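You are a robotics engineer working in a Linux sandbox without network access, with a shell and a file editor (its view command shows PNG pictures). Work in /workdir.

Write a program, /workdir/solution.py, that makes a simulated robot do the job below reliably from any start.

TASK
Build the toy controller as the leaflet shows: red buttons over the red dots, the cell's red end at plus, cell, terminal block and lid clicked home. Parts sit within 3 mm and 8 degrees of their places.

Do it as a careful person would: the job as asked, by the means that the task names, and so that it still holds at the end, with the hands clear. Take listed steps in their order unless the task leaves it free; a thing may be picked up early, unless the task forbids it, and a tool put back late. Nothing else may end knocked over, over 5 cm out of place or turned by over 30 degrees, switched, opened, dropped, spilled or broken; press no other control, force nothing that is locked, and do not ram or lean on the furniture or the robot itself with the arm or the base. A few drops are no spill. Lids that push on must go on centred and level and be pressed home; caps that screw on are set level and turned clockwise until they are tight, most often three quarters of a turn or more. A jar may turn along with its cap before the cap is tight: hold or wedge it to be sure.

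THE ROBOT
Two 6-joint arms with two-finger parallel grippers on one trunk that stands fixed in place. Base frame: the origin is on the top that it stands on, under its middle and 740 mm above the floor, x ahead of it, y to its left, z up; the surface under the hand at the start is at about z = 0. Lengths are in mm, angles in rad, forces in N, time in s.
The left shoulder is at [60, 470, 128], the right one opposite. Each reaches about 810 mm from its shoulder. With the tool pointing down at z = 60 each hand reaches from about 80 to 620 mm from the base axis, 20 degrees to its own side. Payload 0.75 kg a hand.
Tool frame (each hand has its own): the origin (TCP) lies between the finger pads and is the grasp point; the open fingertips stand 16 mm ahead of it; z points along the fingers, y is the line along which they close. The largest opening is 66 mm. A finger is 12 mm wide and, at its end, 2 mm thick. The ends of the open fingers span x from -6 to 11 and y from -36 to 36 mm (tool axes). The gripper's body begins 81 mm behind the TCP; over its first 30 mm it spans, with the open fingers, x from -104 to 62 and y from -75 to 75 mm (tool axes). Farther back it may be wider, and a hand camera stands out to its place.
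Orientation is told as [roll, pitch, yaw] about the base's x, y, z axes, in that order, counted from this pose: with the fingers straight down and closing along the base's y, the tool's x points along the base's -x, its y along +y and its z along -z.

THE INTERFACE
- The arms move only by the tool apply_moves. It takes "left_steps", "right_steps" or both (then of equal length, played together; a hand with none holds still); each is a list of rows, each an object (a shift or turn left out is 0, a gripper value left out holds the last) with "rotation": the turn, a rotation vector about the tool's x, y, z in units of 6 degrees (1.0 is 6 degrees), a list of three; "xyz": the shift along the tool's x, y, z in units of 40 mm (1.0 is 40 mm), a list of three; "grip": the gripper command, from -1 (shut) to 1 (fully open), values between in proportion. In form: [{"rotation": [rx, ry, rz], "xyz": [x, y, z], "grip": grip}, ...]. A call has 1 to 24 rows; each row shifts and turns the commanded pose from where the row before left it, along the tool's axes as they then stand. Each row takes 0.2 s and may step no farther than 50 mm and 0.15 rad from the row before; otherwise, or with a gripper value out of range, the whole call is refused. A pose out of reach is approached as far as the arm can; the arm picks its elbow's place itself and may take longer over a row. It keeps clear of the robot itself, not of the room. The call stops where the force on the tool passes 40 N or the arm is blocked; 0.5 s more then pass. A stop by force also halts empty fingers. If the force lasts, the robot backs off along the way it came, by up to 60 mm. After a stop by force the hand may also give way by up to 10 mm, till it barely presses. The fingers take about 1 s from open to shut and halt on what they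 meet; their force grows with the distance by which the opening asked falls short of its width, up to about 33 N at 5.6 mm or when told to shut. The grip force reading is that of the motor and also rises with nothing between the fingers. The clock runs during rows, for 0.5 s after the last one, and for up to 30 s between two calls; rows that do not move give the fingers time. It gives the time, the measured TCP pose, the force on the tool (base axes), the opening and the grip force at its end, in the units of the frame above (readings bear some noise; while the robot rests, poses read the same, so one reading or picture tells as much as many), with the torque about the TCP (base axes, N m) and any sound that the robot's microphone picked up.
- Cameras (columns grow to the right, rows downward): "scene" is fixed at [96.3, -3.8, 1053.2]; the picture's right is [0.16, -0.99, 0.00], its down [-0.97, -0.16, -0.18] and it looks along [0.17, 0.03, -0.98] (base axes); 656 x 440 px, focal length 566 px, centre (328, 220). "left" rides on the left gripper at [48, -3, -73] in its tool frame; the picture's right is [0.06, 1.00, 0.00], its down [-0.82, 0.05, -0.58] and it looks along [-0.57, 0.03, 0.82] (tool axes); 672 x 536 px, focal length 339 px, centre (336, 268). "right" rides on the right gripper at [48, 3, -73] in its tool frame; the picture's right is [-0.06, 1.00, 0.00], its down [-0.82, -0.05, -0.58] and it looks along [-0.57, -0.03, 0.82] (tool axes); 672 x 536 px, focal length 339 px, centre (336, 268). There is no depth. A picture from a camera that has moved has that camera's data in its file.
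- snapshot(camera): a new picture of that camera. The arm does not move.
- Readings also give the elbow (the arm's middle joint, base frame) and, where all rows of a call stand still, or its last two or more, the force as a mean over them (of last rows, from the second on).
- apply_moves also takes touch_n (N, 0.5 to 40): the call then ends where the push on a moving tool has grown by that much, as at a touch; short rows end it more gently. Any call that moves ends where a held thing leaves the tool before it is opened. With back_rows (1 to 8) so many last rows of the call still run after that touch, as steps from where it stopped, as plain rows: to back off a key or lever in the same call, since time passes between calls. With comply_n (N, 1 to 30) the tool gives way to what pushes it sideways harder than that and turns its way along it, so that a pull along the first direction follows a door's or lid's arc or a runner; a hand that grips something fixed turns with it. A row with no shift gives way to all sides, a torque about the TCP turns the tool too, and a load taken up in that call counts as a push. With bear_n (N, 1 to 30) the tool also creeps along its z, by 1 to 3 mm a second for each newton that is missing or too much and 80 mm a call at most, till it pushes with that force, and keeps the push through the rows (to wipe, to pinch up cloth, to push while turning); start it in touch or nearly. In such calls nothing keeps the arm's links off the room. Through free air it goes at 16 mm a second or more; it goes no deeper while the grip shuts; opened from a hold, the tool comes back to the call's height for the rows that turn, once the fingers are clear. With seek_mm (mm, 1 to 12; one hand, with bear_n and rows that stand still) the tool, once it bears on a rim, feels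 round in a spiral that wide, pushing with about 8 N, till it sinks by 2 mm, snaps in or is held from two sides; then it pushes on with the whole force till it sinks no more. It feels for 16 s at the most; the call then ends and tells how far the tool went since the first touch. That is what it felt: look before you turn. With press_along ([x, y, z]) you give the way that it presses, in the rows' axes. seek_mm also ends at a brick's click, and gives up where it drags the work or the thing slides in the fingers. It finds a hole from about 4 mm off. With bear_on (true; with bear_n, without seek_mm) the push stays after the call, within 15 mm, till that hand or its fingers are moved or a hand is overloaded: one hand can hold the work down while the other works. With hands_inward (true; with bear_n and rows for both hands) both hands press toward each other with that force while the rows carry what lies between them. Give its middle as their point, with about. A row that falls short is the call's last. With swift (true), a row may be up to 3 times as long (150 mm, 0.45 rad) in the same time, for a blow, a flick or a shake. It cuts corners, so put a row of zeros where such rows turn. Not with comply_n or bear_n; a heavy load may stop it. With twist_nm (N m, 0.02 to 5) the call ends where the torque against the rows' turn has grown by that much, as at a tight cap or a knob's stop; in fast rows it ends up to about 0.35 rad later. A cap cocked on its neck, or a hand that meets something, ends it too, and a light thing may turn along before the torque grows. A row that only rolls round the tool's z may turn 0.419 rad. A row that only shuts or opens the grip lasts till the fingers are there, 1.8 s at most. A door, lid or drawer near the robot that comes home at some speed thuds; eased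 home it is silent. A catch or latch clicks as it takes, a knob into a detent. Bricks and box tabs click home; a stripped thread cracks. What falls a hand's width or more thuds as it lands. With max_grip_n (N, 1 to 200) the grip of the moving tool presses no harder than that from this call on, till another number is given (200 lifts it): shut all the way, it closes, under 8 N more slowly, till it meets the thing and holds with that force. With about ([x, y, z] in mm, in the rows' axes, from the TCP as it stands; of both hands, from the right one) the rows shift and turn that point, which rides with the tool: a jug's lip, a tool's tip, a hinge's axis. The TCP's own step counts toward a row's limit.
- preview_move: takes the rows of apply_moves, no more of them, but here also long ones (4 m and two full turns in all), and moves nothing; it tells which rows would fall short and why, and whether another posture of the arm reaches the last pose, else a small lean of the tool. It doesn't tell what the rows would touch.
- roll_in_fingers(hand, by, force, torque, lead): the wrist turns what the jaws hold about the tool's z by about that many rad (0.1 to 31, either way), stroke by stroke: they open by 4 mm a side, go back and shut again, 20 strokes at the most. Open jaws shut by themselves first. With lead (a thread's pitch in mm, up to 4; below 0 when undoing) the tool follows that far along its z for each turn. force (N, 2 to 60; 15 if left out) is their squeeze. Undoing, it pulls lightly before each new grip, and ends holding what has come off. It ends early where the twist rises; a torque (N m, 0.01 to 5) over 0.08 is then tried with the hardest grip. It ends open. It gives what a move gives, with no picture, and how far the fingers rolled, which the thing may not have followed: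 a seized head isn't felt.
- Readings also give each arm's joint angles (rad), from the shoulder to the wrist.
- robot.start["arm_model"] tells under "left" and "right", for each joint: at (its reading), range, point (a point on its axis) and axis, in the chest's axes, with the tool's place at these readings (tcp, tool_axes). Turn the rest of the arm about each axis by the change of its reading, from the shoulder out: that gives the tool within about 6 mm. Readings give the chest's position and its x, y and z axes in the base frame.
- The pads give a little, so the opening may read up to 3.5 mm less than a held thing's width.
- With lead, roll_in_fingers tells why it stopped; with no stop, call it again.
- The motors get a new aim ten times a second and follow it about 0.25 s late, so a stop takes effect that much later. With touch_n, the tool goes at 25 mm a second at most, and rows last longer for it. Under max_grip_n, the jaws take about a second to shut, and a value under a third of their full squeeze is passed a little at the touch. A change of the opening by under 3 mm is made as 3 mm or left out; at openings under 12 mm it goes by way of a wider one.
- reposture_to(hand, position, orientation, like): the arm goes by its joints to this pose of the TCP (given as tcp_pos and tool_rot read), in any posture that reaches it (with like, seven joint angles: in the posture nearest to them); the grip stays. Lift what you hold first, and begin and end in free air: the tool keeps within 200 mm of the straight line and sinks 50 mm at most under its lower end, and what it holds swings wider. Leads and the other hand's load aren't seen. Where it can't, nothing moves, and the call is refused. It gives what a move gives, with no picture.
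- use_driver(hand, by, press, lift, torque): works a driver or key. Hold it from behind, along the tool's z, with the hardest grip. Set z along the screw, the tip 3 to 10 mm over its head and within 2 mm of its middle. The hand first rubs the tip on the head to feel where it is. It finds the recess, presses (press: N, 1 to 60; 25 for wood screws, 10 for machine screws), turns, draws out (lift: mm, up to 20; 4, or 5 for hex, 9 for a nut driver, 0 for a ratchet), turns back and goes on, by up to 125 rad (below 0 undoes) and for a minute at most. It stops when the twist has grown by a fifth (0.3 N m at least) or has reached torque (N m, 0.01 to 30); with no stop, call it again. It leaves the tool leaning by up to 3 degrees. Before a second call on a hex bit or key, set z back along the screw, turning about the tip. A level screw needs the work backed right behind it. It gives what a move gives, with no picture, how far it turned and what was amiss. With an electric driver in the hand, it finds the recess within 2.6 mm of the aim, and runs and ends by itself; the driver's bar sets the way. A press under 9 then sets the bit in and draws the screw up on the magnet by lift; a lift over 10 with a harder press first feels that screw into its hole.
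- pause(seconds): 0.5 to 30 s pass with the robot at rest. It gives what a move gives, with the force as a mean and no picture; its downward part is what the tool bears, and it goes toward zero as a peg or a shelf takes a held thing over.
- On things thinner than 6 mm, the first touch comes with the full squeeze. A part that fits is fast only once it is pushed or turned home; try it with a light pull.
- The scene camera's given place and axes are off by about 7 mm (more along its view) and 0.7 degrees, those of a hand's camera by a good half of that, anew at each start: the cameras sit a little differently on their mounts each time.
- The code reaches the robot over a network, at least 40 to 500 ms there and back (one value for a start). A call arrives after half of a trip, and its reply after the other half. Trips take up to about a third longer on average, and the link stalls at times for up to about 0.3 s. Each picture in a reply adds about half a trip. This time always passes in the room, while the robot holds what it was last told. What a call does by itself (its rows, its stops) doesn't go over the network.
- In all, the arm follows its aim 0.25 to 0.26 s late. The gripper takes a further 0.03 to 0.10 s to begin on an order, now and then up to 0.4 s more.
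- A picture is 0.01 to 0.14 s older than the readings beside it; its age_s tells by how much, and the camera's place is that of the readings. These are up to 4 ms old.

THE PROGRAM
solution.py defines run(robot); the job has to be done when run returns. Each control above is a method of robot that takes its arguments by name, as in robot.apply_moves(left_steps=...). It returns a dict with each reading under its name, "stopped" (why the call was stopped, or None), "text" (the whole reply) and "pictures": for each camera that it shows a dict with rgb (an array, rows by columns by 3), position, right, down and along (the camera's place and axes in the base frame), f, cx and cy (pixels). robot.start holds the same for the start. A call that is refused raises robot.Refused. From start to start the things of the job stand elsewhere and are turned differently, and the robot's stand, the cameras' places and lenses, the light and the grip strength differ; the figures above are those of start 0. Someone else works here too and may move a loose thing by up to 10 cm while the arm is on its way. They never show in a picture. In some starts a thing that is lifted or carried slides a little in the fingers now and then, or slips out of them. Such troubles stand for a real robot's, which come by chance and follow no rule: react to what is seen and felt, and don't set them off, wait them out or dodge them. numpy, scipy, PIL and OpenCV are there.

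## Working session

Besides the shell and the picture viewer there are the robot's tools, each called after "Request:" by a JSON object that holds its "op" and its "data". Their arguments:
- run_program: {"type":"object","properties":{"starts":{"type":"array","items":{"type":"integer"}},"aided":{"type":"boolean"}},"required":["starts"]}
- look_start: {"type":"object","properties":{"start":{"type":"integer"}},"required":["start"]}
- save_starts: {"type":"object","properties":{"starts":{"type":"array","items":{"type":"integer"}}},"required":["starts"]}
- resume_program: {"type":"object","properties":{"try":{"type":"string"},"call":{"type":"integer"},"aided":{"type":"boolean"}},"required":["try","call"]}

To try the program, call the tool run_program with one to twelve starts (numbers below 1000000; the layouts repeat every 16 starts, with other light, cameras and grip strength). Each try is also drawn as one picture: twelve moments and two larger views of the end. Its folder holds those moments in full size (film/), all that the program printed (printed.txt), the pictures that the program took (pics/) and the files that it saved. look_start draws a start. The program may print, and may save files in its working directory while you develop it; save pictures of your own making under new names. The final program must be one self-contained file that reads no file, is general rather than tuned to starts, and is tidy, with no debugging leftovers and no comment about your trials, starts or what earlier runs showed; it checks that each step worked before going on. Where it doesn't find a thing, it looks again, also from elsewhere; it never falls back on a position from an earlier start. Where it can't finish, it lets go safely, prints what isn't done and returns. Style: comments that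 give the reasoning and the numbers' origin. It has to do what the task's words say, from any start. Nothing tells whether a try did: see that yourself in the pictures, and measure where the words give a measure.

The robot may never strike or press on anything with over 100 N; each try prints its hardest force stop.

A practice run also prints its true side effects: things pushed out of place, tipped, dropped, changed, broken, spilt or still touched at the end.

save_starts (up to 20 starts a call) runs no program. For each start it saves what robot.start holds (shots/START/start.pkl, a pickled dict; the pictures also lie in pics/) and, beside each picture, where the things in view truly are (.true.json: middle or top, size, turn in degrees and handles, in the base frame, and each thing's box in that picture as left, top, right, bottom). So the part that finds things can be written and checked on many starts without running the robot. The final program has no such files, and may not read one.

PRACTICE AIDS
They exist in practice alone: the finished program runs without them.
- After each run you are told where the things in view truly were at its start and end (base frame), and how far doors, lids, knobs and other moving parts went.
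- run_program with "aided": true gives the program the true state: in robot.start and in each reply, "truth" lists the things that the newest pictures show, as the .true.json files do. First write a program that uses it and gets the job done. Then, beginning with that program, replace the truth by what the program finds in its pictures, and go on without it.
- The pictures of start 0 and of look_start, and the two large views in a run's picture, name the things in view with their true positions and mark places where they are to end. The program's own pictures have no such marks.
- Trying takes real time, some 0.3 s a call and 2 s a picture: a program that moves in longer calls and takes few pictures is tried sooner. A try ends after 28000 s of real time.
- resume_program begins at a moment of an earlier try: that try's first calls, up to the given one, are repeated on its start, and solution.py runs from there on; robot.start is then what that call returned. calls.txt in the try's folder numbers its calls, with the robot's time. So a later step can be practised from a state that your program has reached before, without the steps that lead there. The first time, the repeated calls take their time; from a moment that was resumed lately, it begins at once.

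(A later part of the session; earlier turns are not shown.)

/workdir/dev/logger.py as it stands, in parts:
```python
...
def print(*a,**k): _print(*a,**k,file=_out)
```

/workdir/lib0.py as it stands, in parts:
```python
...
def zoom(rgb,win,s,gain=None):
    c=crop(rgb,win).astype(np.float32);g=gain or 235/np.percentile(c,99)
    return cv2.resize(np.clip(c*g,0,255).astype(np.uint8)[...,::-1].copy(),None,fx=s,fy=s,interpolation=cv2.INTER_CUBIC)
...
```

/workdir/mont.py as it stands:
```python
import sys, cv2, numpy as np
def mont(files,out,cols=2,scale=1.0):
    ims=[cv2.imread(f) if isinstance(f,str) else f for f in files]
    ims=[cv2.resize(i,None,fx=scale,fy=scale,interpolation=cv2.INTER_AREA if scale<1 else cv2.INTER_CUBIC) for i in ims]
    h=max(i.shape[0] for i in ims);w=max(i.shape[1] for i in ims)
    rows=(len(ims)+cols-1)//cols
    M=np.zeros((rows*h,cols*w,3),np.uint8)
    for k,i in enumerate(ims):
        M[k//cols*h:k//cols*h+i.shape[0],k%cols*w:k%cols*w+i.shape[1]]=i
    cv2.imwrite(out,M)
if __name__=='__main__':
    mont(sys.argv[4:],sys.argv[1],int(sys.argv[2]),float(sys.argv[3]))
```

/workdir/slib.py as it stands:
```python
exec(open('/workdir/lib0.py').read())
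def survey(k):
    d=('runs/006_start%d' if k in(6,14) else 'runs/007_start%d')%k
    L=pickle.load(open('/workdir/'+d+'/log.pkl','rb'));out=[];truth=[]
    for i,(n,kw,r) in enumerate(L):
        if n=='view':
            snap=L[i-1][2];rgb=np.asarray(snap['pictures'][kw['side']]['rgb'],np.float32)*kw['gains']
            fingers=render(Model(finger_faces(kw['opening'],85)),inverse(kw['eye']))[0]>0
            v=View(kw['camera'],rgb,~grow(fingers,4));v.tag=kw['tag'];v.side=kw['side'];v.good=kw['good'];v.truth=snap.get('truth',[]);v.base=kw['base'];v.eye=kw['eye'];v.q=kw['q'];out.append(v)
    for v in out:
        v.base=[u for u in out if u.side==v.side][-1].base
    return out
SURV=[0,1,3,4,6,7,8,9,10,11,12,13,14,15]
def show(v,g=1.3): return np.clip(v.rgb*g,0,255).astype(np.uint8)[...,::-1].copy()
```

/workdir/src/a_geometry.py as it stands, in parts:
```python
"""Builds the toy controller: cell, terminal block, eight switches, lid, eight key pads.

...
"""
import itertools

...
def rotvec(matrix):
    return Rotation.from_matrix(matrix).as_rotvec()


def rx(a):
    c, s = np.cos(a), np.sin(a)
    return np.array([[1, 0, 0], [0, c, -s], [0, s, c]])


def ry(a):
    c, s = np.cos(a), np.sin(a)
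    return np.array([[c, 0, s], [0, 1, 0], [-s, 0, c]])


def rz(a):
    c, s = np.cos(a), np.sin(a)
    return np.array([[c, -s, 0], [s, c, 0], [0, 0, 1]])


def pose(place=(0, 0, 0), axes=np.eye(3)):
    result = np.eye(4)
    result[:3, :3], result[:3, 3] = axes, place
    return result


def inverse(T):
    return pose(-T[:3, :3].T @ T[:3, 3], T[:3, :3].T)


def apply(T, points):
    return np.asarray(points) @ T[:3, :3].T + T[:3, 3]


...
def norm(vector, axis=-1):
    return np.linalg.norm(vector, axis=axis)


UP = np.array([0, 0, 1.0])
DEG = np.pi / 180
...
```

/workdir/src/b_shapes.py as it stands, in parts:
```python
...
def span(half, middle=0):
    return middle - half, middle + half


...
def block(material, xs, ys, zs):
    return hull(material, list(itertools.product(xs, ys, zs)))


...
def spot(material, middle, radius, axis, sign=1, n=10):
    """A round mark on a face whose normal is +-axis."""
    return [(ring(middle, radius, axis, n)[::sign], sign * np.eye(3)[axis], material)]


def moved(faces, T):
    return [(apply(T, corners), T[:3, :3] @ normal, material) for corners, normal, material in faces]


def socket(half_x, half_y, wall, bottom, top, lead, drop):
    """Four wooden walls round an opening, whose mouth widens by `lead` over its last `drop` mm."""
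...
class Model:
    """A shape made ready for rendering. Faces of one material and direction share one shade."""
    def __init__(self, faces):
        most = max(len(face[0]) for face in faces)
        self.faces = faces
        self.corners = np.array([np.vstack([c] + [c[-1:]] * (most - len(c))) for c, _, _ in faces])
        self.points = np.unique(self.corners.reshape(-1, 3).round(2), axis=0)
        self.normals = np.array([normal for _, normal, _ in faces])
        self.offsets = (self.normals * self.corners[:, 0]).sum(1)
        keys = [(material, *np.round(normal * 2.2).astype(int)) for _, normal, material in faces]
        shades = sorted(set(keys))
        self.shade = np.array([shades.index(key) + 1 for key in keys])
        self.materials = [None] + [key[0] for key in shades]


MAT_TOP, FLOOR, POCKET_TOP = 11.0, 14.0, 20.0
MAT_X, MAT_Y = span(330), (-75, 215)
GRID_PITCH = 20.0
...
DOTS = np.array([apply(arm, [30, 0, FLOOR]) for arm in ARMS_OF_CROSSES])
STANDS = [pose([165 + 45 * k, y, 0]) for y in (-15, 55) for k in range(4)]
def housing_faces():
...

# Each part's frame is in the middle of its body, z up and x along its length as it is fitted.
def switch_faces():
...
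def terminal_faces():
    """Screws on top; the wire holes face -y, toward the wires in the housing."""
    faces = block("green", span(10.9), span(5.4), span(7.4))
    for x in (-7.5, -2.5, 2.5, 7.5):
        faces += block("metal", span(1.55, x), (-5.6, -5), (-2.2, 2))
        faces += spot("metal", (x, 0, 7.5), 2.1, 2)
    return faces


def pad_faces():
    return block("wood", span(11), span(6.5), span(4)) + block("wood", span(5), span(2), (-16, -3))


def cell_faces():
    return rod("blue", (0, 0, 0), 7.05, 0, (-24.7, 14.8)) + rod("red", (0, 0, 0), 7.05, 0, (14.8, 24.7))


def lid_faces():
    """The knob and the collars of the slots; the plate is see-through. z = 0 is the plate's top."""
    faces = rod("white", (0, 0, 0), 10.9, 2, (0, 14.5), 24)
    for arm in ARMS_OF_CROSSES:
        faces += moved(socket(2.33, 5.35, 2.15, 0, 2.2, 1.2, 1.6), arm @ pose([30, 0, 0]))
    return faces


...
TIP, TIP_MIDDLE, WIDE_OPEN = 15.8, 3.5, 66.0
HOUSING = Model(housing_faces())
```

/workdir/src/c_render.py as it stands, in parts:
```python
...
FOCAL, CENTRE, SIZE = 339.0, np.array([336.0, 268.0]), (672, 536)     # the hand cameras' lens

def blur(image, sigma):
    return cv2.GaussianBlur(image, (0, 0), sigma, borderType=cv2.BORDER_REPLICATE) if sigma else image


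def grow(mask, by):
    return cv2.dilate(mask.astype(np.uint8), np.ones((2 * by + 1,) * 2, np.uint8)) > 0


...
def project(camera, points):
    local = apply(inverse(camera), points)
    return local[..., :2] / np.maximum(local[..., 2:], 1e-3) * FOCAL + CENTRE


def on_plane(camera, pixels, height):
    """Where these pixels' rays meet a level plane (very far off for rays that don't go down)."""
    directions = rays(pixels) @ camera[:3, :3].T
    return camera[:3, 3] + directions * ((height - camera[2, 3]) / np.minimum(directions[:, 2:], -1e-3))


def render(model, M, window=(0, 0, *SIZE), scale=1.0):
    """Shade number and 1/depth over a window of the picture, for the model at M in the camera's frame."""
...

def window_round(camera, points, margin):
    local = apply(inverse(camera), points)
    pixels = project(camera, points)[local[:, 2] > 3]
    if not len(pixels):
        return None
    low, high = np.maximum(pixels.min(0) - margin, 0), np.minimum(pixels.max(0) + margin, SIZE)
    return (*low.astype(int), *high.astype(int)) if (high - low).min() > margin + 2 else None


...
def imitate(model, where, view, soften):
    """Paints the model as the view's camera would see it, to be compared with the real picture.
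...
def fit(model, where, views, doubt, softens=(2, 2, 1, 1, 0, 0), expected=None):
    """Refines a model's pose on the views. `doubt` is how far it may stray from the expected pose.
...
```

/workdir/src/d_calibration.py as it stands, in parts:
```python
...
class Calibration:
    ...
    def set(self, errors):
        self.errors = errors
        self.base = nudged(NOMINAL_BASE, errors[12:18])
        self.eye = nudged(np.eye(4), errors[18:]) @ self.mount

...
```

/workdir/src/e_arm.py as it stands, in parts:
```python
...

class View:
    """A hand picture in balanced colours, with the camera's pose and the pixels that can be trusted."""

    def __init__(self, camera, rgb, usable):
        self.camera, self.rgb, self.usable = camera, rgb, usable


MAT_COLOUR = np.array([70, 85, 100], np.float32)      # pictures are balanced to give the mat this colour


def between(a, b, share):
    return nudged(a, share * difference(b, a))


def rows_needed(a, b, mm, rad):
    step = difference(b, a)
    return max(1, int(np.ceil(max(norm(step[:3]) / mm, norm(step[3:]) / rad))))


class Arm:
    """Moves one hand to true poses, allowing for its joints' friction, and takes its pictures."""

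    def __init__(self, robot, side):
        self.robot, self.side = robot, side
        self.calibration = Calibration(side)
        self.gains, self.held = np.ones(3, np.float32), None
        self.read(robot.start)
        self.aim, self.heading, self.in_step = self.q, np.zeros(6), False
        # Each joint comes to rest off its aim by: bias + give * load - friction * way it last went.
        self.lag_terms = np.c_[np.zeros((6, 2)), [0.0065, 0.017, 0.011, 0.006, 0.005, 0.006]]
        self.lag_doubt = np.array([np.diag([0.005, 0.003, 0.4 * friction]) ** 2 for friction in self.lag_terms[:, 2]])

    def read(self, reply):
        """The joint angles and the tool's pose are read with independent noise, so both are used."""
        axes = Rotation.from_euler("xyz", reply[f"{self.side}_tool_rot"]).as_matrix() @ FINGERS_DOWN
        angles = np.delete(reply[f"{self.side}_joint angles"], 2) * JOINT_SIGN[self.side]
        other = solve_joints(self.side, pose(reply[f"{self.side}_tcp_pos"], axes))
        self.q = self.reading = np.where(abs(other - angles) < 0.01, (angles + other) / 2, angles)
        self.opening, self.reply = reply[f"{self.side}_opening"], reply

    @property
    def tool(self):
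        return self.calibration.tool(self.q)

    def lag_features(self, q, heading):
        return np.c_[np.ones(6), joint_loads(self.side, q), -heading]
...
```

View /workdir/v/a.png

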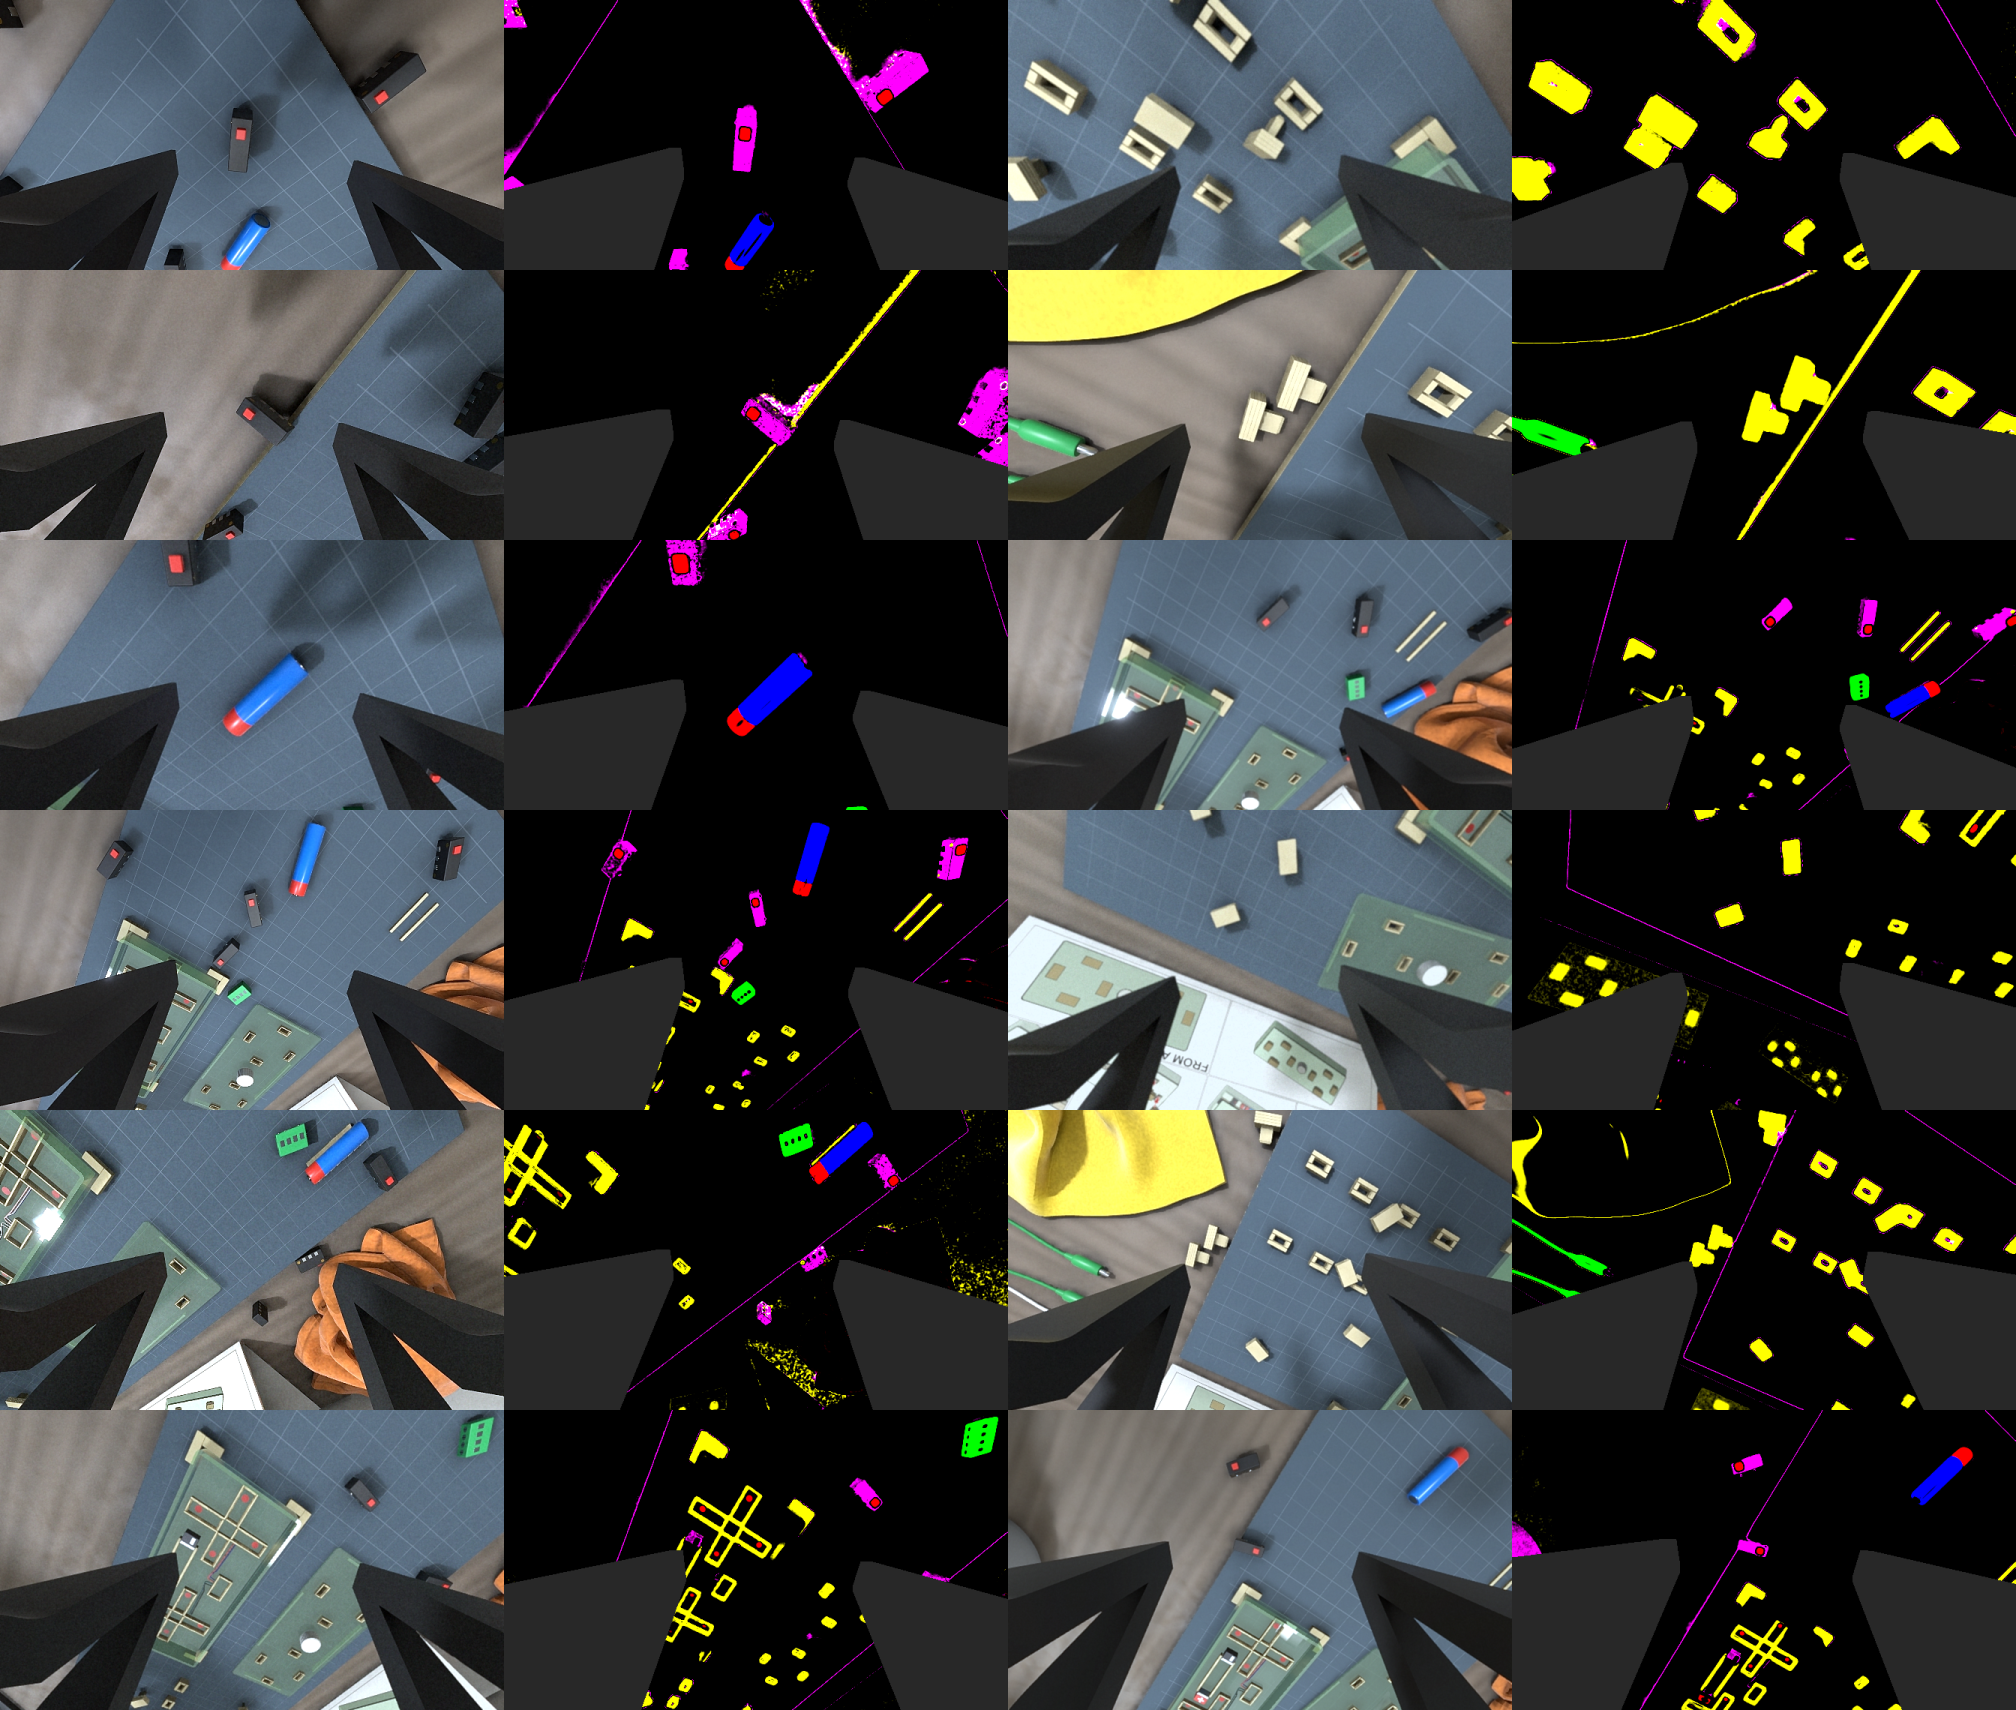

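```bash
cd /workdir && python3 - <<'EOF'
s=open('src/b_shapes.py').read()
s=s.replace('''MAT_TOP, FLOOR, POCKET_TOP = 11.0, 14.0, 20.0
MAT_X, MAT_Y = span(330), (-75, 215)''','''MAT_TOP, FLOOR, POCKET_TOP, WALL_TOP = 11.0, 14.0, 20.0, 38.0
MAT_X, MAT_Y = span(340), (-80, 220)''')
s=s.replace('''# Each part's frame is''','''def stand_faces():
    return socket(5.55, 2.6, 4, MAT_TOP, 20.5, 0.9, 1.6)


def mat_faces():
    """The mat with what is fixed to it: pad stands, the cell's rest, the stops round the housing."""
    faces = [(corners, normal, None if normal[2] > 0.5 else material)
             for corners, normal, material in block("wood", MAT_X, MAT_Y, (0, MAT_TOP))]
    for stand in STANDS:
        faces += moved(stand_faces(), stand)
    for s in (-1, 1):
        faces += block("wood", span(20, -255), span(1.6, 165 + 7.5 * s), (MAT_TOP, 14))
        for t in (-1, 1):
            faces += block("wood", (86 * s, 110.5 * s), (48.3 * t, 56.5 * t), (MAT_TOP, 20))
            faces += block("wood", (102.3 * s, 110.5 * s), (34 * t, 56.5 * t), (MAT_TOP, 20))
    return faces


def shell_faces():
    """The housing's see-through floor and walls."""
    return block(None, span(102), span(48), (MAT_TOP, FLOOR)) + socket(99, 45, 3, MAT_TOP, WALL_TOP, 0, 1)


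# Each part's frame is''')
s=s.replace('''faces += block("metal", span(1.55, x), (-5.6, -5), (-2.2, 2))
        faces += spot("metal", (x, 0, 7.5), 2.1, 2)''','''faces += block("steel", span(1.55, x), (-5.6, -5), (-2.2, 2))
        faces += spot("steel", (x, 0, 7.5), 2.1, 2)''')
s=s.replace("shades = sorted(set(keys))","shades = list(dict.fromkeys(keys))")
s=s.replace('''HOUSING = Model(housing_faces())''','''HOUSING, FIXTURES = Model(housing_faces()), Model(housing_faces() + mat_faces())''')
open('src/b_shapes.py','w').write(s)
s=open('src/e_arm.py').read()
a=s.index('class View:');b=s.index('def between')
s=s[:a]+s[b:]
open('src/f_arm.py','w').write(s)
import os;os.remove('src/e_arm.py')
s=open('src/c_render.py').read()
s=s.replace('''def blur(image, sigma):''','''MAT_COLOUR = np.array([70, 85, 100], np.float32)      # pictures are balanced to give the mat this colour


class View:
    """A hand picture in balanced colours, with the camera's pose and the pixels that can be trusted."""

    def __init__(self, camera, rgb, usable):
        self.camera, self.rgb, self.usable = camera, rgb, usable

    @functools.cached_property
    def likeness(self):
        """For each material, how much each pixel looks like it (-1 to 1), by its log colour ratios."""
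        light = np.log(blur(self.rgb, 0.7) + 6)
        level, a, b = light[..., 1], light[..., 0] - light[..., 1], light[..., 2] - light[..., 1]

        def all_of(*terms):
            return np.clip(np.min(terms, 0), -1, 1)

        # The mat lies at (a, b) = (-0.17, 0.15), the table at (0.05, -0.05), black plastic between.
        sheen = all_of((0.065 - np.hypot(a + 0.045, b - 0.055)) / 0.025, (4.75 - level) / 0.15)
        green = all_of((-0.38 - a) / 0.12, (-0.08 - b) / 0.1)
        bright = np.clip((level - 4.7) / 0.4, 0, 1)
        return {"red": all_of((a - 0.35) / 0.2, (b + 0.3) / 0.1), "blue": all_of((b - 0.33) / 0.1),
                "green": green, "steel": -green,
                "wood": all_of((0.07 * bright - 0.11 - b) / 0.04, (b + 0.45) / 0.05, (0.13 - abs(a - 0.01)) / 0.04),
                "black": np.maximum(sheen, all_of((3.55 - level) / 0.3, (0.3 - abs(a)) / 0.1)),
                "white": all_of((level - 4.95) / 0.1, (0.1 - abs(a)) / 0.03, (0.1 - abs(b - 0.04)) / 0.03),
                "cloth": all_of((-0.42 - b) / 0.1, (a + 0.2) / 0.1)}

    def without(self, *things):
        """The same view, not trusted where these (model, pose) pairs stand in it."""
        usable = self.usable
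        for model, where in things:
            usable = usable & ~grow(silhouette(model, where, self.camera), 2)
        return View(self.camera, self.rgb, usable)


def blur(image, sigma):''',1)
s=s.replace('''def window_round(''','''def silhouette(model, where, camera):
    return render(model, inverse(camera) @ where)[0] > 0


def window_round(''',1)
open('src/c_render.py','w').write(s)
s=open('src/a_geometry.py').read()
s=s.replace("import itertools","import functools\nimport itertools")
open('src/a_geometry.py','w').write(s)
EOF
cat > src/e_scene.py <<'EOF'


# ----------------------------------------------------------------------------- the kinds of part

def edge_points(faces, spacing):
    points = []
    for corners, _, _ in faces:
        for a, b in zip(corners, np.roll(corners, 1, 0)):
            points += list(np.linspace(a, b, int(norm(b - a) / spacing) + 2))
    points = np.array(points)
    return points[np.unique((points / spacing * 2).round(), axis=0, return_index=True)[1]]


QUARTER = np.pi / 2
ON_ANY_FACE = [np.eye(3), rx(QUARTER), rx(-QUARTER), ry(QUARTER), ry(-QUARTER), rx(np.pi)]


class Kind:
    """A kind of part: its shape, the weight of each colour in finding it, the ways it may lie."""

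    def __init__(self, name, faces, colours, rests, unseen=()):
        self.name, self.model, self.colours, self.rests = name, Model(faces), colours, rests
        self.colour = next(iter(colours))
        self.solid = faces + list(unseen)
        self.edges = edge_points(self.solid, 5)
        self.radius = norm(self.model.points).max()
        self.weights = np.array([[weight * (material == colour) for colour, weight in colours.items()]
                                 for material in self.model.materials], np.float32)
        self.resting = np.array([rz(yaw) @ rest for rest in rests for yaw in np.arange(24) * 15 * DEG])


SWITCH = Kind("switch", switch_faces(), {"black": 1, "red": 3}, ON_ANY_FACE)
TERMINAL = Kind("terminal block", terminal_faces(), {"green": 1, "steel": 1.5}, ON_ANY_FACE)
PAD = Kind("key pad", pad_faces(), {"wood": 1}, [np.eye(3), rx(QUARTER), ry(QUARTER), rx(np.pi)])
CELL = Kind("cell", cell_faces(), {"blue": 1, "red": 1}, [np.eye(3)])
LID = Kind("lid", lid_faces(), {"wood": 1}, [np.eye(3)], block(None, span(102), span(48), (-7, 0)))
COLLARS = DOTS * [1, 1, 0] + 2 * UP
STAND = Model(stand_faces())
PAD_IN_STAND = pose([0, 0, MAT_TOP + 16])
FULL_STAND = Model(stand_faces() + moved(pad_faces(), PAD_IN_STAND))
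# For a part that leans on something: every direction of its z, about 22 degrees apart, and every turn.
TUMBLED = np.array([rz(2.4 * k) @ ry(np.arccos(1 - (k + 0.5) / 40)) @ rz(turn)
                    for k in range(80) for turn in np.arange(16) * 22.5 * DEG])


class Part:
    def __init__(self, kind, where, views=(), merit=1.0):
        self.kind, self.where, self.views, self.merit = kind, where, list(views), merit
        self.place = None       # the place where it is fitted, once it is
        self.failures = 0


# ----------------------------------------------------------------------------- heights

MAP_LOW, MAP_SIZE = np.array([-600, -380]), np.array([1200, 840])      # 1 mm a cell


def stamp(heights, faces, where=np.eye(4)):
    for corners, normal, _ in moved(faces, where):
        if normal[2] > 0.05:
            cells = np.round((corners[:, :2] - MAP_LOW) * 16).astype(np.int32)
            low, high = np.maximum(cells.min(0) // 16 - 1, 0), cells.max(0) // 16 + 3
            patch = heights[low[1]:high[1], low[0]:high[0]]
            if patch.size:
                face = cv2.fillConvexPoly(np.zeros_like(patch), cells - 16 * low, float(corners[:, 2].max()), shift=4)
                np.maximum(patch, face, out=patch)
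    return heights


def height_at(heights, points):
    x, y = (np.clip((points[..., k] + (0.5 - MAP_LOW[k])).astype(np.int32), 0, MAP_SIZE[k] - 1) for k in (0, 1))
    return heights[y, x]


def widen(heights, by):
    return cv2.dilate(heights, cv2.getStructuringElement(cv2.MORPH_ELLIPSE, (2 * by + 1,) * 2))


GROUND = stamp(np.zeros(MAP_SIZE[::-1], np.float32), FIXTURES.faces + shell_faces())


# ----------------------------------------------------------------------------- finding parts

PITCH = 1.1     # mm a pixel of the templates


def template(kind, where, camera, window, scale):
    """Weights that reward the part's colours within its outline and its main colour's absence round it."""
    shades = render(kind.model, inverse(camera) @ where, window, scale)[0]
    weights = kind.weights[shades]
    weights[grow(shades, 2) & (shades == 0), 0] = -0.4
    return weights


def patch_round(kind, view, point, radius):
    """The view's evidence for this kind round a point, with the window and scale that it is cut at."""
    scale = apply(inverse(view.camera), point)[2] / FOCAL / PITCH
    half = int(1.25 * radius / PITCH) + 3
    middle = project(view.camera, point)
    to_picture = np.c_[np.eye(2) / scale, middle - (half - 0.5) / scale - 0.5]
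    patch = cv2.warpAffine(view.evidence[kind], to_picture, (2 * half, 2 * half),
                           flags=cv2.INTER_LINEAR | cv2.WARP_INVERSE_MAP)
    return patch.reshape(2 * half, 2 * half, -1), (*(middle - half / scale), *(middle + half / scale)), scale


def agreement(kind, where, view):
    """The evidence that the view gives for this pose, and the most that it could give."""
    patch, window, scale = patch_round(kind, view, where[:3, 3], kind.radius)
    weights = template(kind, where, view.camera, window, scale)
    return (weights * patch).sum(), abs(weights * patch).sum() + 1


def misfit(model, where, view):
    """How unlike the picture the model's painting is: under 0.5 for a model that is in its place."""
    shown = imitate(model, where, view, 0.5)
    if shown is None:
        return 2.0
    return np.log(((shown["real"] - shown["painted"]) ** 2).sum(-1)[shown["used"]] / 200 + 1).mean()


def seen_share(kind, where, view):
    pixels = project(view.camera, apply(where, kind.edges))
    inside = ((pixels > 2) & (pixels < np.array(SIZE) - 2)).all(1)
    return view.usable[tuple(pixels[inside].astype(int).T[::-1])].sum() / len(pixels)


def guesses(kind, seed, views, rotations, ground, most):
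    """The best poses near the seed, of all in which the part, so turned, touches the ground."""
    shifts = np.array(list(itertools.product(np.arange(-12, 13) * 1.3, np.arange(-12, 13) * 1.3, [0])))
    places = np.empty((len(rotations), len(shifts), 3), np.float32)
    for k, axes in enumerate(rotations):
        outline = (kind.edges @ axes.T).astype(np.float32)
        places[k] = seed + shifts
        places[k, :, 2] = (height_at(ground, places[k, :, None] + outline) - outline[:, 2]).max(1)
    scores = np.zeros(places.shape[:2])
    for view in views:
        _, window, scale = patch_round(kind, view, seed, kind.radius)
        templates = np.array([template(kind, pose(seed, axes), view.camera, window, scale) for axes in rotations])
        patch = patch_round(kind, view, seed, kind.radius + 20)[0]
        slid = np.lib.stride_tricks.sliding_window_view(patch, templates.shape[1:])[:, :, 0]
        maps = np.tensordot(templates, slid, ((1, 2, 3), (2, 3, 4)))
        cells = (project(view.camera, places) - project(view.camera, seed)) * scale + len(slid) // 2
        u, v = np.moveaxis(np.clip(cells.round().astype(int), 0, len(slid) - 1), -1, 0)
        scores += maps[np.arange(len(rotations))[:, None], v, u]
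    found = []
    for k in np.argsort(-scores.max(1))[:12 * most]:
        if all(norm(rotvec(rotations[k] @ other[:3, :3].T)) > 0.5 for other in found):
            found.append(pose(places[k, scores[k].argmax()], rotations[k]))
    return found[:most]


def examine(kind, seed, views, ground):
    """The part that explains these views best round the seed."""
    def judged(where, handicap):
        evidence, most = np.sum([agreement(kind, where, view) for view in views], 0)
        unlike = np.mean([misfit(kind.model, where, view) for view in views])
        part = Part(kind, where, views, evidence / most)
        part.unlike=unlike
        return evidence * (1 - 0.3 * unlike) * handicap, part

    softens = (2, 2, 1.5, 1, 1, 0)
    results = [judged(fit(kind.model, guess, views, [3, 3, 0.4, 0.01, 0.01, 0.2], softens)[0], 1)
               for guess in guesses(kind, seed, views, kind.resting, ground, 4)]
    best = max(results, key=lambda result: result[0])[1]
    if best.merit < 0.8 and len(views) > 1 and kind is not CELL:
        results += [judged(fit(kind.model, guess, views, [3, 3, 3, 0.2, 0.2, 0.2], (2,) + softens)[0], 0.94)
                    for guess in guesses(kind, best.where[:3, 3], views[:2], TUMBLED, ground, 6)]
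    return max(results, key=lambda result: result[0])[1]


def blobs(mask, camera, height):
    """Middles and areas (mm2) of a mask's patches, taken to lie at this height."""
    _, _, stats, middles = cv2.connectedComponentsWithStats(mask.astype(np.uint8))
    points = on_plane(camera, middles[1:] + 0.5, height)
    return points, stats[1:, cv2.CC_STAT_AREA] * (apply(inverse(camera), points)[:, 2] / FOCAL) ** 2


class Scene:
    """What is known of the table: the parts, and how high things stand on it."""

    def __init__(self):
        self.parts = []

    def loose(self, kind):
        return [part for part in self.parts if part.kind is kind and part.place is None]

    def ground(self):
        heights = GROUND.copy()
        for part in self.parts:
            if part.place is not None or part.kind is LID:
                stamp(heights, part.kind.solid, part.where)
        return heights

    def weigh(self, view):
        """Gives the view its evidence for each kind; what is fixed or fitted speaks for no loose part."""
        shades = render(FIXTURES, inverse(view.camera))[0]
        materials = np.array(FIXTURES.materials)
        explained = {colour: (materials == colour)[shades] for colour in view.likeness}
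        for part in self.parts:
            if part.place is not None or part.kind is LID:
                outline = silhouette(part.kind.model, part.where, view.camera)
                for colour in part.kind.colours:
                    explained[colour] |= outline
        view.evidence = {}
        for kind in (CELL, TERMINAL, SWITCH, PAD):
            view.evidence[kind] = np.dstack([
                np.minimum(view.likeness[colour], ~grow(explained[colour], 2)) * view.usable for colour in kind.colours])

    def find_lid(self, view):
        """The lid is see-through; it is found by the pattern of its eight collars."""
        points, areas = blobs(view.likeness["wood"] * view.usable > 0, view.camera, MAT_TOP + 8)
        points = points[(areas > 40) & (areas < 230) & (points[:, 1] < 290) & (norm(points - view.camera[:3, 3]) < 380)]
        best = 4.3, None
        for yaw in np.arange(-60, 60) * 1.5 * DEG:
            middles = (points[:, None] - COLLARS @ rz(yaw).T).reshape(-1, 3)
            votes = np.exp(-(norm(middles[:, None] - middles) / 4) ** 4).sum(1)
            if len(votes) and votes.max() > best[0]:
                best = votes.max(), pose([*middles[votes.argmax(), :2], MAT_TOP + 7], rz(yaw))
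        if best[1] is not None:
            where = fit(LID.model, best[1], [view], [3, 3, 1, 0.01, 0.01, 0.05])[0]
            self.parts = [part for part in self.parts if part.kind is not LID] + [Part(LID, where, [view])]

    def update(self, view, focus=None):
        """Checks the known parts against a new view and looks for others; `focus` is examined afresh."""
        if not any(part.kind is LID and part.place is not None for part in self.parts):
            self.find_lid(view)
        self.weigh(view)
        ground = self.ground()
        for kind in (CELL, TERMINAL, SWITCH, PAD):
            self.update_kind(kind, view, ground, focus)

    def update_kind(self, kind, view, ground, focus):
        def plain(where):
            return norm(where[:3, 3] - view.camera[:3, 3]) < 330 and seen_share(kind, where, view) > 0.8

        def add(part):
            for old in self.loose(kind):
                if norm((old.where - part.where)[:2, 3]) < 9:
                    part.failures = old.failures
                    self.parts.remove(old)
            self.parts.append(part)

        earlier = []
        for part in self.loose(kind):
            if plain(part.where):
                evidence, most = agreement(kind, part.where, view)
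                if evidence < 0.7 * most or part is focus:
                    self.parts.remove(part)
                    earlier.append(part)
                else:
                    part.views = sorted(part.views + [view], key=lambda v: norm((v.camera - part.where)[:3, 3]))[:2]
        if kind is PAD:
            for stand in STANDS:
                if plain(stand @ PAD_IN_STAND) and misfit(FULL_STAND, stand, view) < 0.7 * misfit(STAND, stand, view):
                    add(Part(PAD, stand @ PAD_IN_STAND, [view]))
        left = (view.evidence[kind][..., :1 + (kind is not TERMINAL)] > 0).any(-1)
        for part in self.loose(kind):
            left &= ~grow(silhouette(kind.model, part.where, view.camera), 4)
        tried = []
        while True:
            points, areas = blobs(cv2.morphologyEx(left.view(np.uint8), cv2.MORPH_OPEN, np.ones((4, 4))), view.camera, 17)
            seeds = [point for point, area in zip(points, areas) if 70 < area < 2000 and abs(point[0]) < 425
                     and -190 < point[1] < 262 and plain(pose(point)) and all(norm(point - t) > 3 for t in tried)]
            if not seeds:
                return
            tried.append(seeds[0])
            nearby = [old for old in earlier if norm((old.where[:3, 3] - seeds[0])[:2]) < 22]
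            for views in [[view] + old.views[:2] for old in nearby if old.views][:1] + [[view]]:
                part = examine(kind, seeds[0], views, ground)
                if part.merit > 0.55:
                    add(part)
                    left &= ~grow(silhouette(kind.model, part.where, view.camera), 4)
                    break
EOF
cat > t20.py <<'EOF'
exec(open('slib.py').read())
def sheet(parts,size=150):
    ims=[]
    for p in parts:
        v=min(p.views,key=lambda v:norm((v.camera-p.where)[:3,3]));c=project(v.camera,p.where[:3,3]);r=int(1.5*p.kind.radius*FOCAL/apply(inverse(v.camera),p.where[:3,3])[2])
        win=(max(0,int(c[0])-r),max(0,int(c[1])-r),min(672,int(c[0])+r),min(536,int(c[1])+r));s=4
        im=outline(zoom(v.rgb,win,s,1.7 if p.kind is SWITCH else 1.1),p.kind.model,inverse(v.camera)@p.where,s,win)
        im=cv2.resize(im,(size,size),interpolation=cv2.INTER_AREA);cv2.putText(im,'%.2f %.2f %d'%(p.merit,getattr(p,'unlike',0),len(p.views)),(2,12),0,.42,(0,255,255));ims.append(im)
    return ims
def detect(k):
    V=survey(k);sc=Scene();t0=time.process_time()
    for v in V:
        if v.good and v.tag[0]=='survey': sc.update(v)
    t1=time.process_time()
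    for v in V:
        if v.good and v.tag[0]=='close':
            near=[p for p in sc.parts if norm((p.where[:3,3]-v.tag[2])[:2])<20]
            sc.update(v,near[0] if near else None)
    print(k,[len(sc.loose(K)) for K in(CELL,TERMINAL,SWITCH,LID,PAD)],'%.0f+%.0fs'%(t1-t0,time.process_time()-t1),[(p.kind.name[:3],int(np.arccos(min(1,p.where[2,2]))/DEG),p.where[:3,3].round().astype(int).tolist()) for p in sc.parts if p.where[2,2]<.99],flush=True)
    return sc
if __name__=='__main__':
    ks=[int(a) for a in sys.argv[2:]];ims=[]
    for k in ks:
        sc=detect(k);P=sorted([p for p in sc.parts if p.kind is not LID],key=lambda p:p.kind.name);row=sheet(P)[:24];ims+=row+[np.zeros((150,150,3),np.uint8)]*(24-len(row))
        pickle.dump([(p.kind.name,p.where) for p in sc.parts],open('v/scene%d.pkl'%k,'wb'))
    mont(ims,sys.argv[1],12)
EOF
export OMP_NUM_THREADS=1 OPENBLAS_NUM_THREADS=1; (python3 t20.py v/a.png 0 12 & python3 t20.py v/b.png 14 6; wait); python3 mont.py v/a.png 1 1 v/a.png v/b.png
```

```text
0 [1, 1, 8, 1, 8] 27+12s [('ter', 90, [-157, -18, 16]), ('swi', 90, [-360, 30, 5])]
14 [1, 1, 7, 1, 8] 27+26s [('swi', 89, [-110, 244, 14]), ('ter', 90, [-235, 135, 16]), ('swi', 26, [-240, -93, 13]), ('key', 178, [184, 19, 15]), ('key', 89, [271, 38, 17])]
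12 [1, 1, 8, 1, 8] 21+17s [('ter', 89, [-196, 190, 17]), ('key', 179, [385, 100, 4]), ('swi', 33, [-207, -90, 14]), ('key', 60, [165, 10, 22])]
6 [1, 1, 8, 1, 8] 27+12s [('ter', 89, [-175, 139, 17]), ('swi', 16, [-323, 18, 19]), ('swi', 33, [-265, -90, 14]), ('key', 89, [354, -25, 6]), ('key', 89, [359, 83, 7]), ('key', 89, [369, 106, 6])]
```

View /workdir/v/a.png

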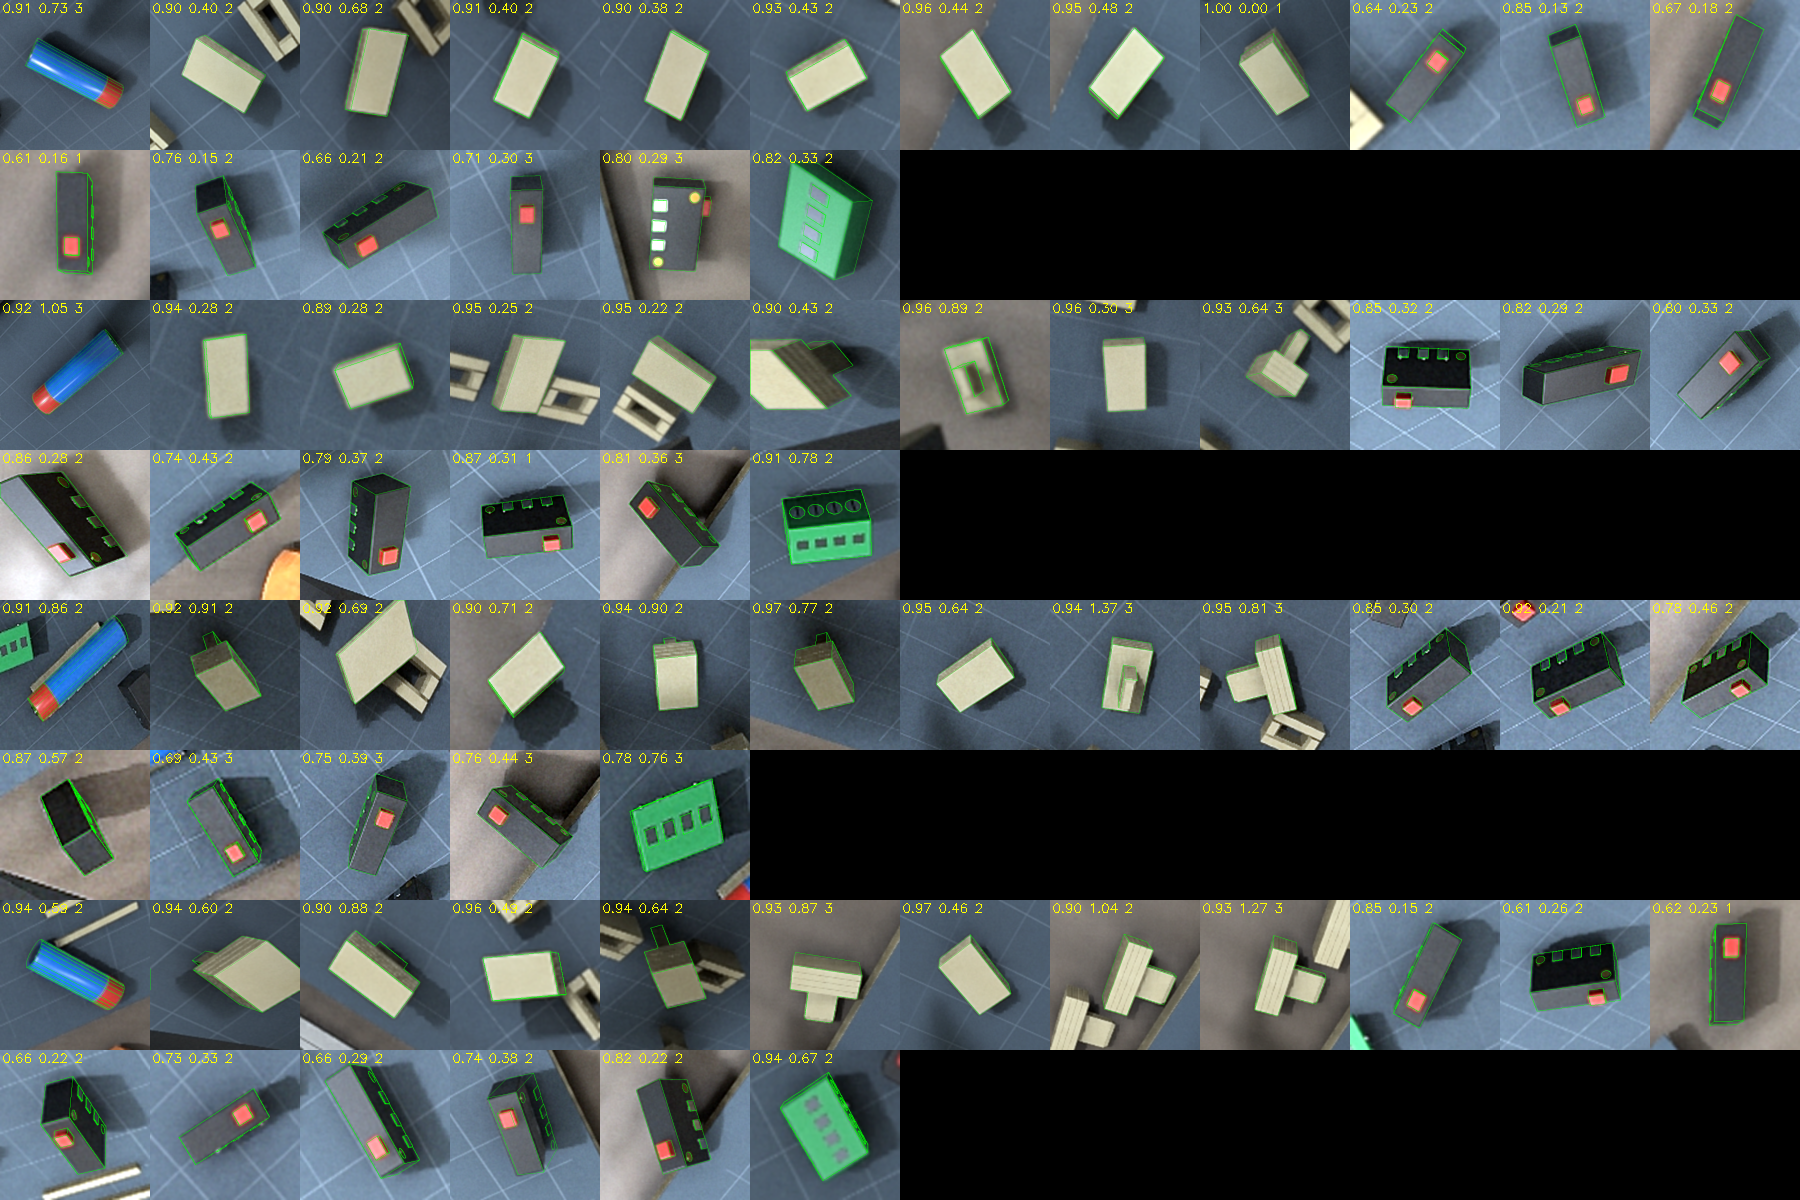

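```bash
cd /workdir && python3 - <<'EOF'
s=open('src/c_render.py').read()
s=s.replace('''        return {"red": all_of((a - 0.35) / 0.2, (b + 0.3) / 0.1), "blue": all_of((b - 0.33) / 0.1),''','''        red = all_of((a - 0.4) / 0.2, (b + 0.3) / 0.1)
        halo = all_of(np.zeros_like(a), grow(red > 0, 3) - 1.0, -red)       # round a button, red bleeds into black
        return {"red": red, "blue": all_of((b - 0.33) / 0.1),''')
s=s.replace('''"black": np.maximum(sheen, all_of((3.55 - level) / 0.3, (0.3 - abs(a)) / 0.1)),''','''"black": np.max([sheen, halo, all_of((3.7 - level) / 0.35, (0.3 - abs(a)) / 0.1)], 0),''')
open('src/c_render.py','w').write(s)
s=open('src/e_scene.py').read()
s=s.replace('''{"black": 1, "red": 3}, ON_ANY_FACE)''','''{"black": 1, "red": 3}, ON_ANY_FACE[:5] + [rx(np.pi) @ ry(-8 * DEG)])''')
s=s.replace('''PAD = Kind("key pad", pad_faces(), {"wood": 1}, [np.eye(3), rx(QUARTER), ry(QUARTER), rx(np.pi)])''','''# A pad may also rest on an edge of its cap and the end of its stem.
PAD = Kind("key pad", pad_faces(), {"wood": 1},
           [np.eye(3), rx(QUARTER), ry(QUARTER), rx(np.pi), rx(69 * DEG), ry(63 * DEG)])''')
s=s.replace('''    if best.merit < 0.8 and len(views) > 1 and kind is not CELL:''','''    uneven = np.ptp(height_at(ground, apply(best.where, 1.4 * kind.edges))) > 2
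    if best.merit < (0.9 if uneven else 0.65) and len(views) > 1:''')
s=s.replace("guesses(kind, best.where[:3, 3], views[:2], TUMBLED, ground, 6)]","guesses(kind, best.where[:3, 3], views[:2], TUMBLED[::1 + 15 * (kind is CELL)], ground, 6)]")
open('src/e_scene.py','w').write(s)
EOF
cat > t21.py <<'EOF'
exec(open('t20.py').read().split("if __name__")[0])
V=survey(14);sc=Scene();ims=[]
for v in V:
    P=pose([-187,232,5])
    if v.good and norm(v.camera[:3,3]-P[:3,3])<400 and seen_share(SWITCH,P,v)>.3:
        sc.weigh(v);p=examine(SWITCH,P[:3,3],[v],GROUND);print(v.tag[:2],norm(v.camera[:3,3]-P[:3,3]),seen_share(SWITCH,P,v),p.merit,p.where[:3,3]);ims+=sheet([p],250)
        patch=patch_round(SWITCH,v,p.where[:3,3],18)[0];ims.append(cv2.resize((np.dstack([patch[...,0],patch[...,0],patch[...,1]])*127+127).astype(np.uint8),(250,250),interpolation=0))
V=survey(0)
for P in([-250,-75,19],[-132,55,19]):
  P=pose(P)
  for v in V[:9]:
    if v.good and norm(v.camera[:3,3]-P[:3,3])<290 and seen_share(SWITCH,P,v)>.8:
        sc.weigh(v);p=examine(SWITCH,P[:3,3],[v],GROUND);ims+=sheet([p],250)
        patch=patch_round(SWITCH,v,p.where[:3,3],18)[0];ims.append(cv2.resize((np.dstack([patch[...,0],patch[...,0],patch[...,1]])*127+127).astype(np.uint8),(250,250),interpolation=0))
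mont(ims[:18],'v/a.png',6)
EOF
python3 t21.py
```

```text
('survey', -70) 347.414797477565 0.8706896551724138 0.679986736663915 [-195.06  233.86   18.93]
('survey', -320) 342.9552894503137 1.0 0.43211263108602654 [-202.24  219.85   22.61]
('survey', -170) 276.46972080057293 1.0 0.5933144439229849 [-190.21  227.03   15.89]
('survey', -320) 300.39145447927154 1.0 0.7642793805802385 [-188.89  231.91    5.1 ]
('survey', -40) 289.81547592737513 1.0 0.19244921638294385 [-185.98  224.     15.6 ]
('close', 'large micro switch') 352.69966875399007 1.0 -0.39199863876098856 [-196.42  224.62   18.88]
('survey', 40) 392.9500024078164 1.0 0.6131493385212248 [-189.    231.92    5.11]
```

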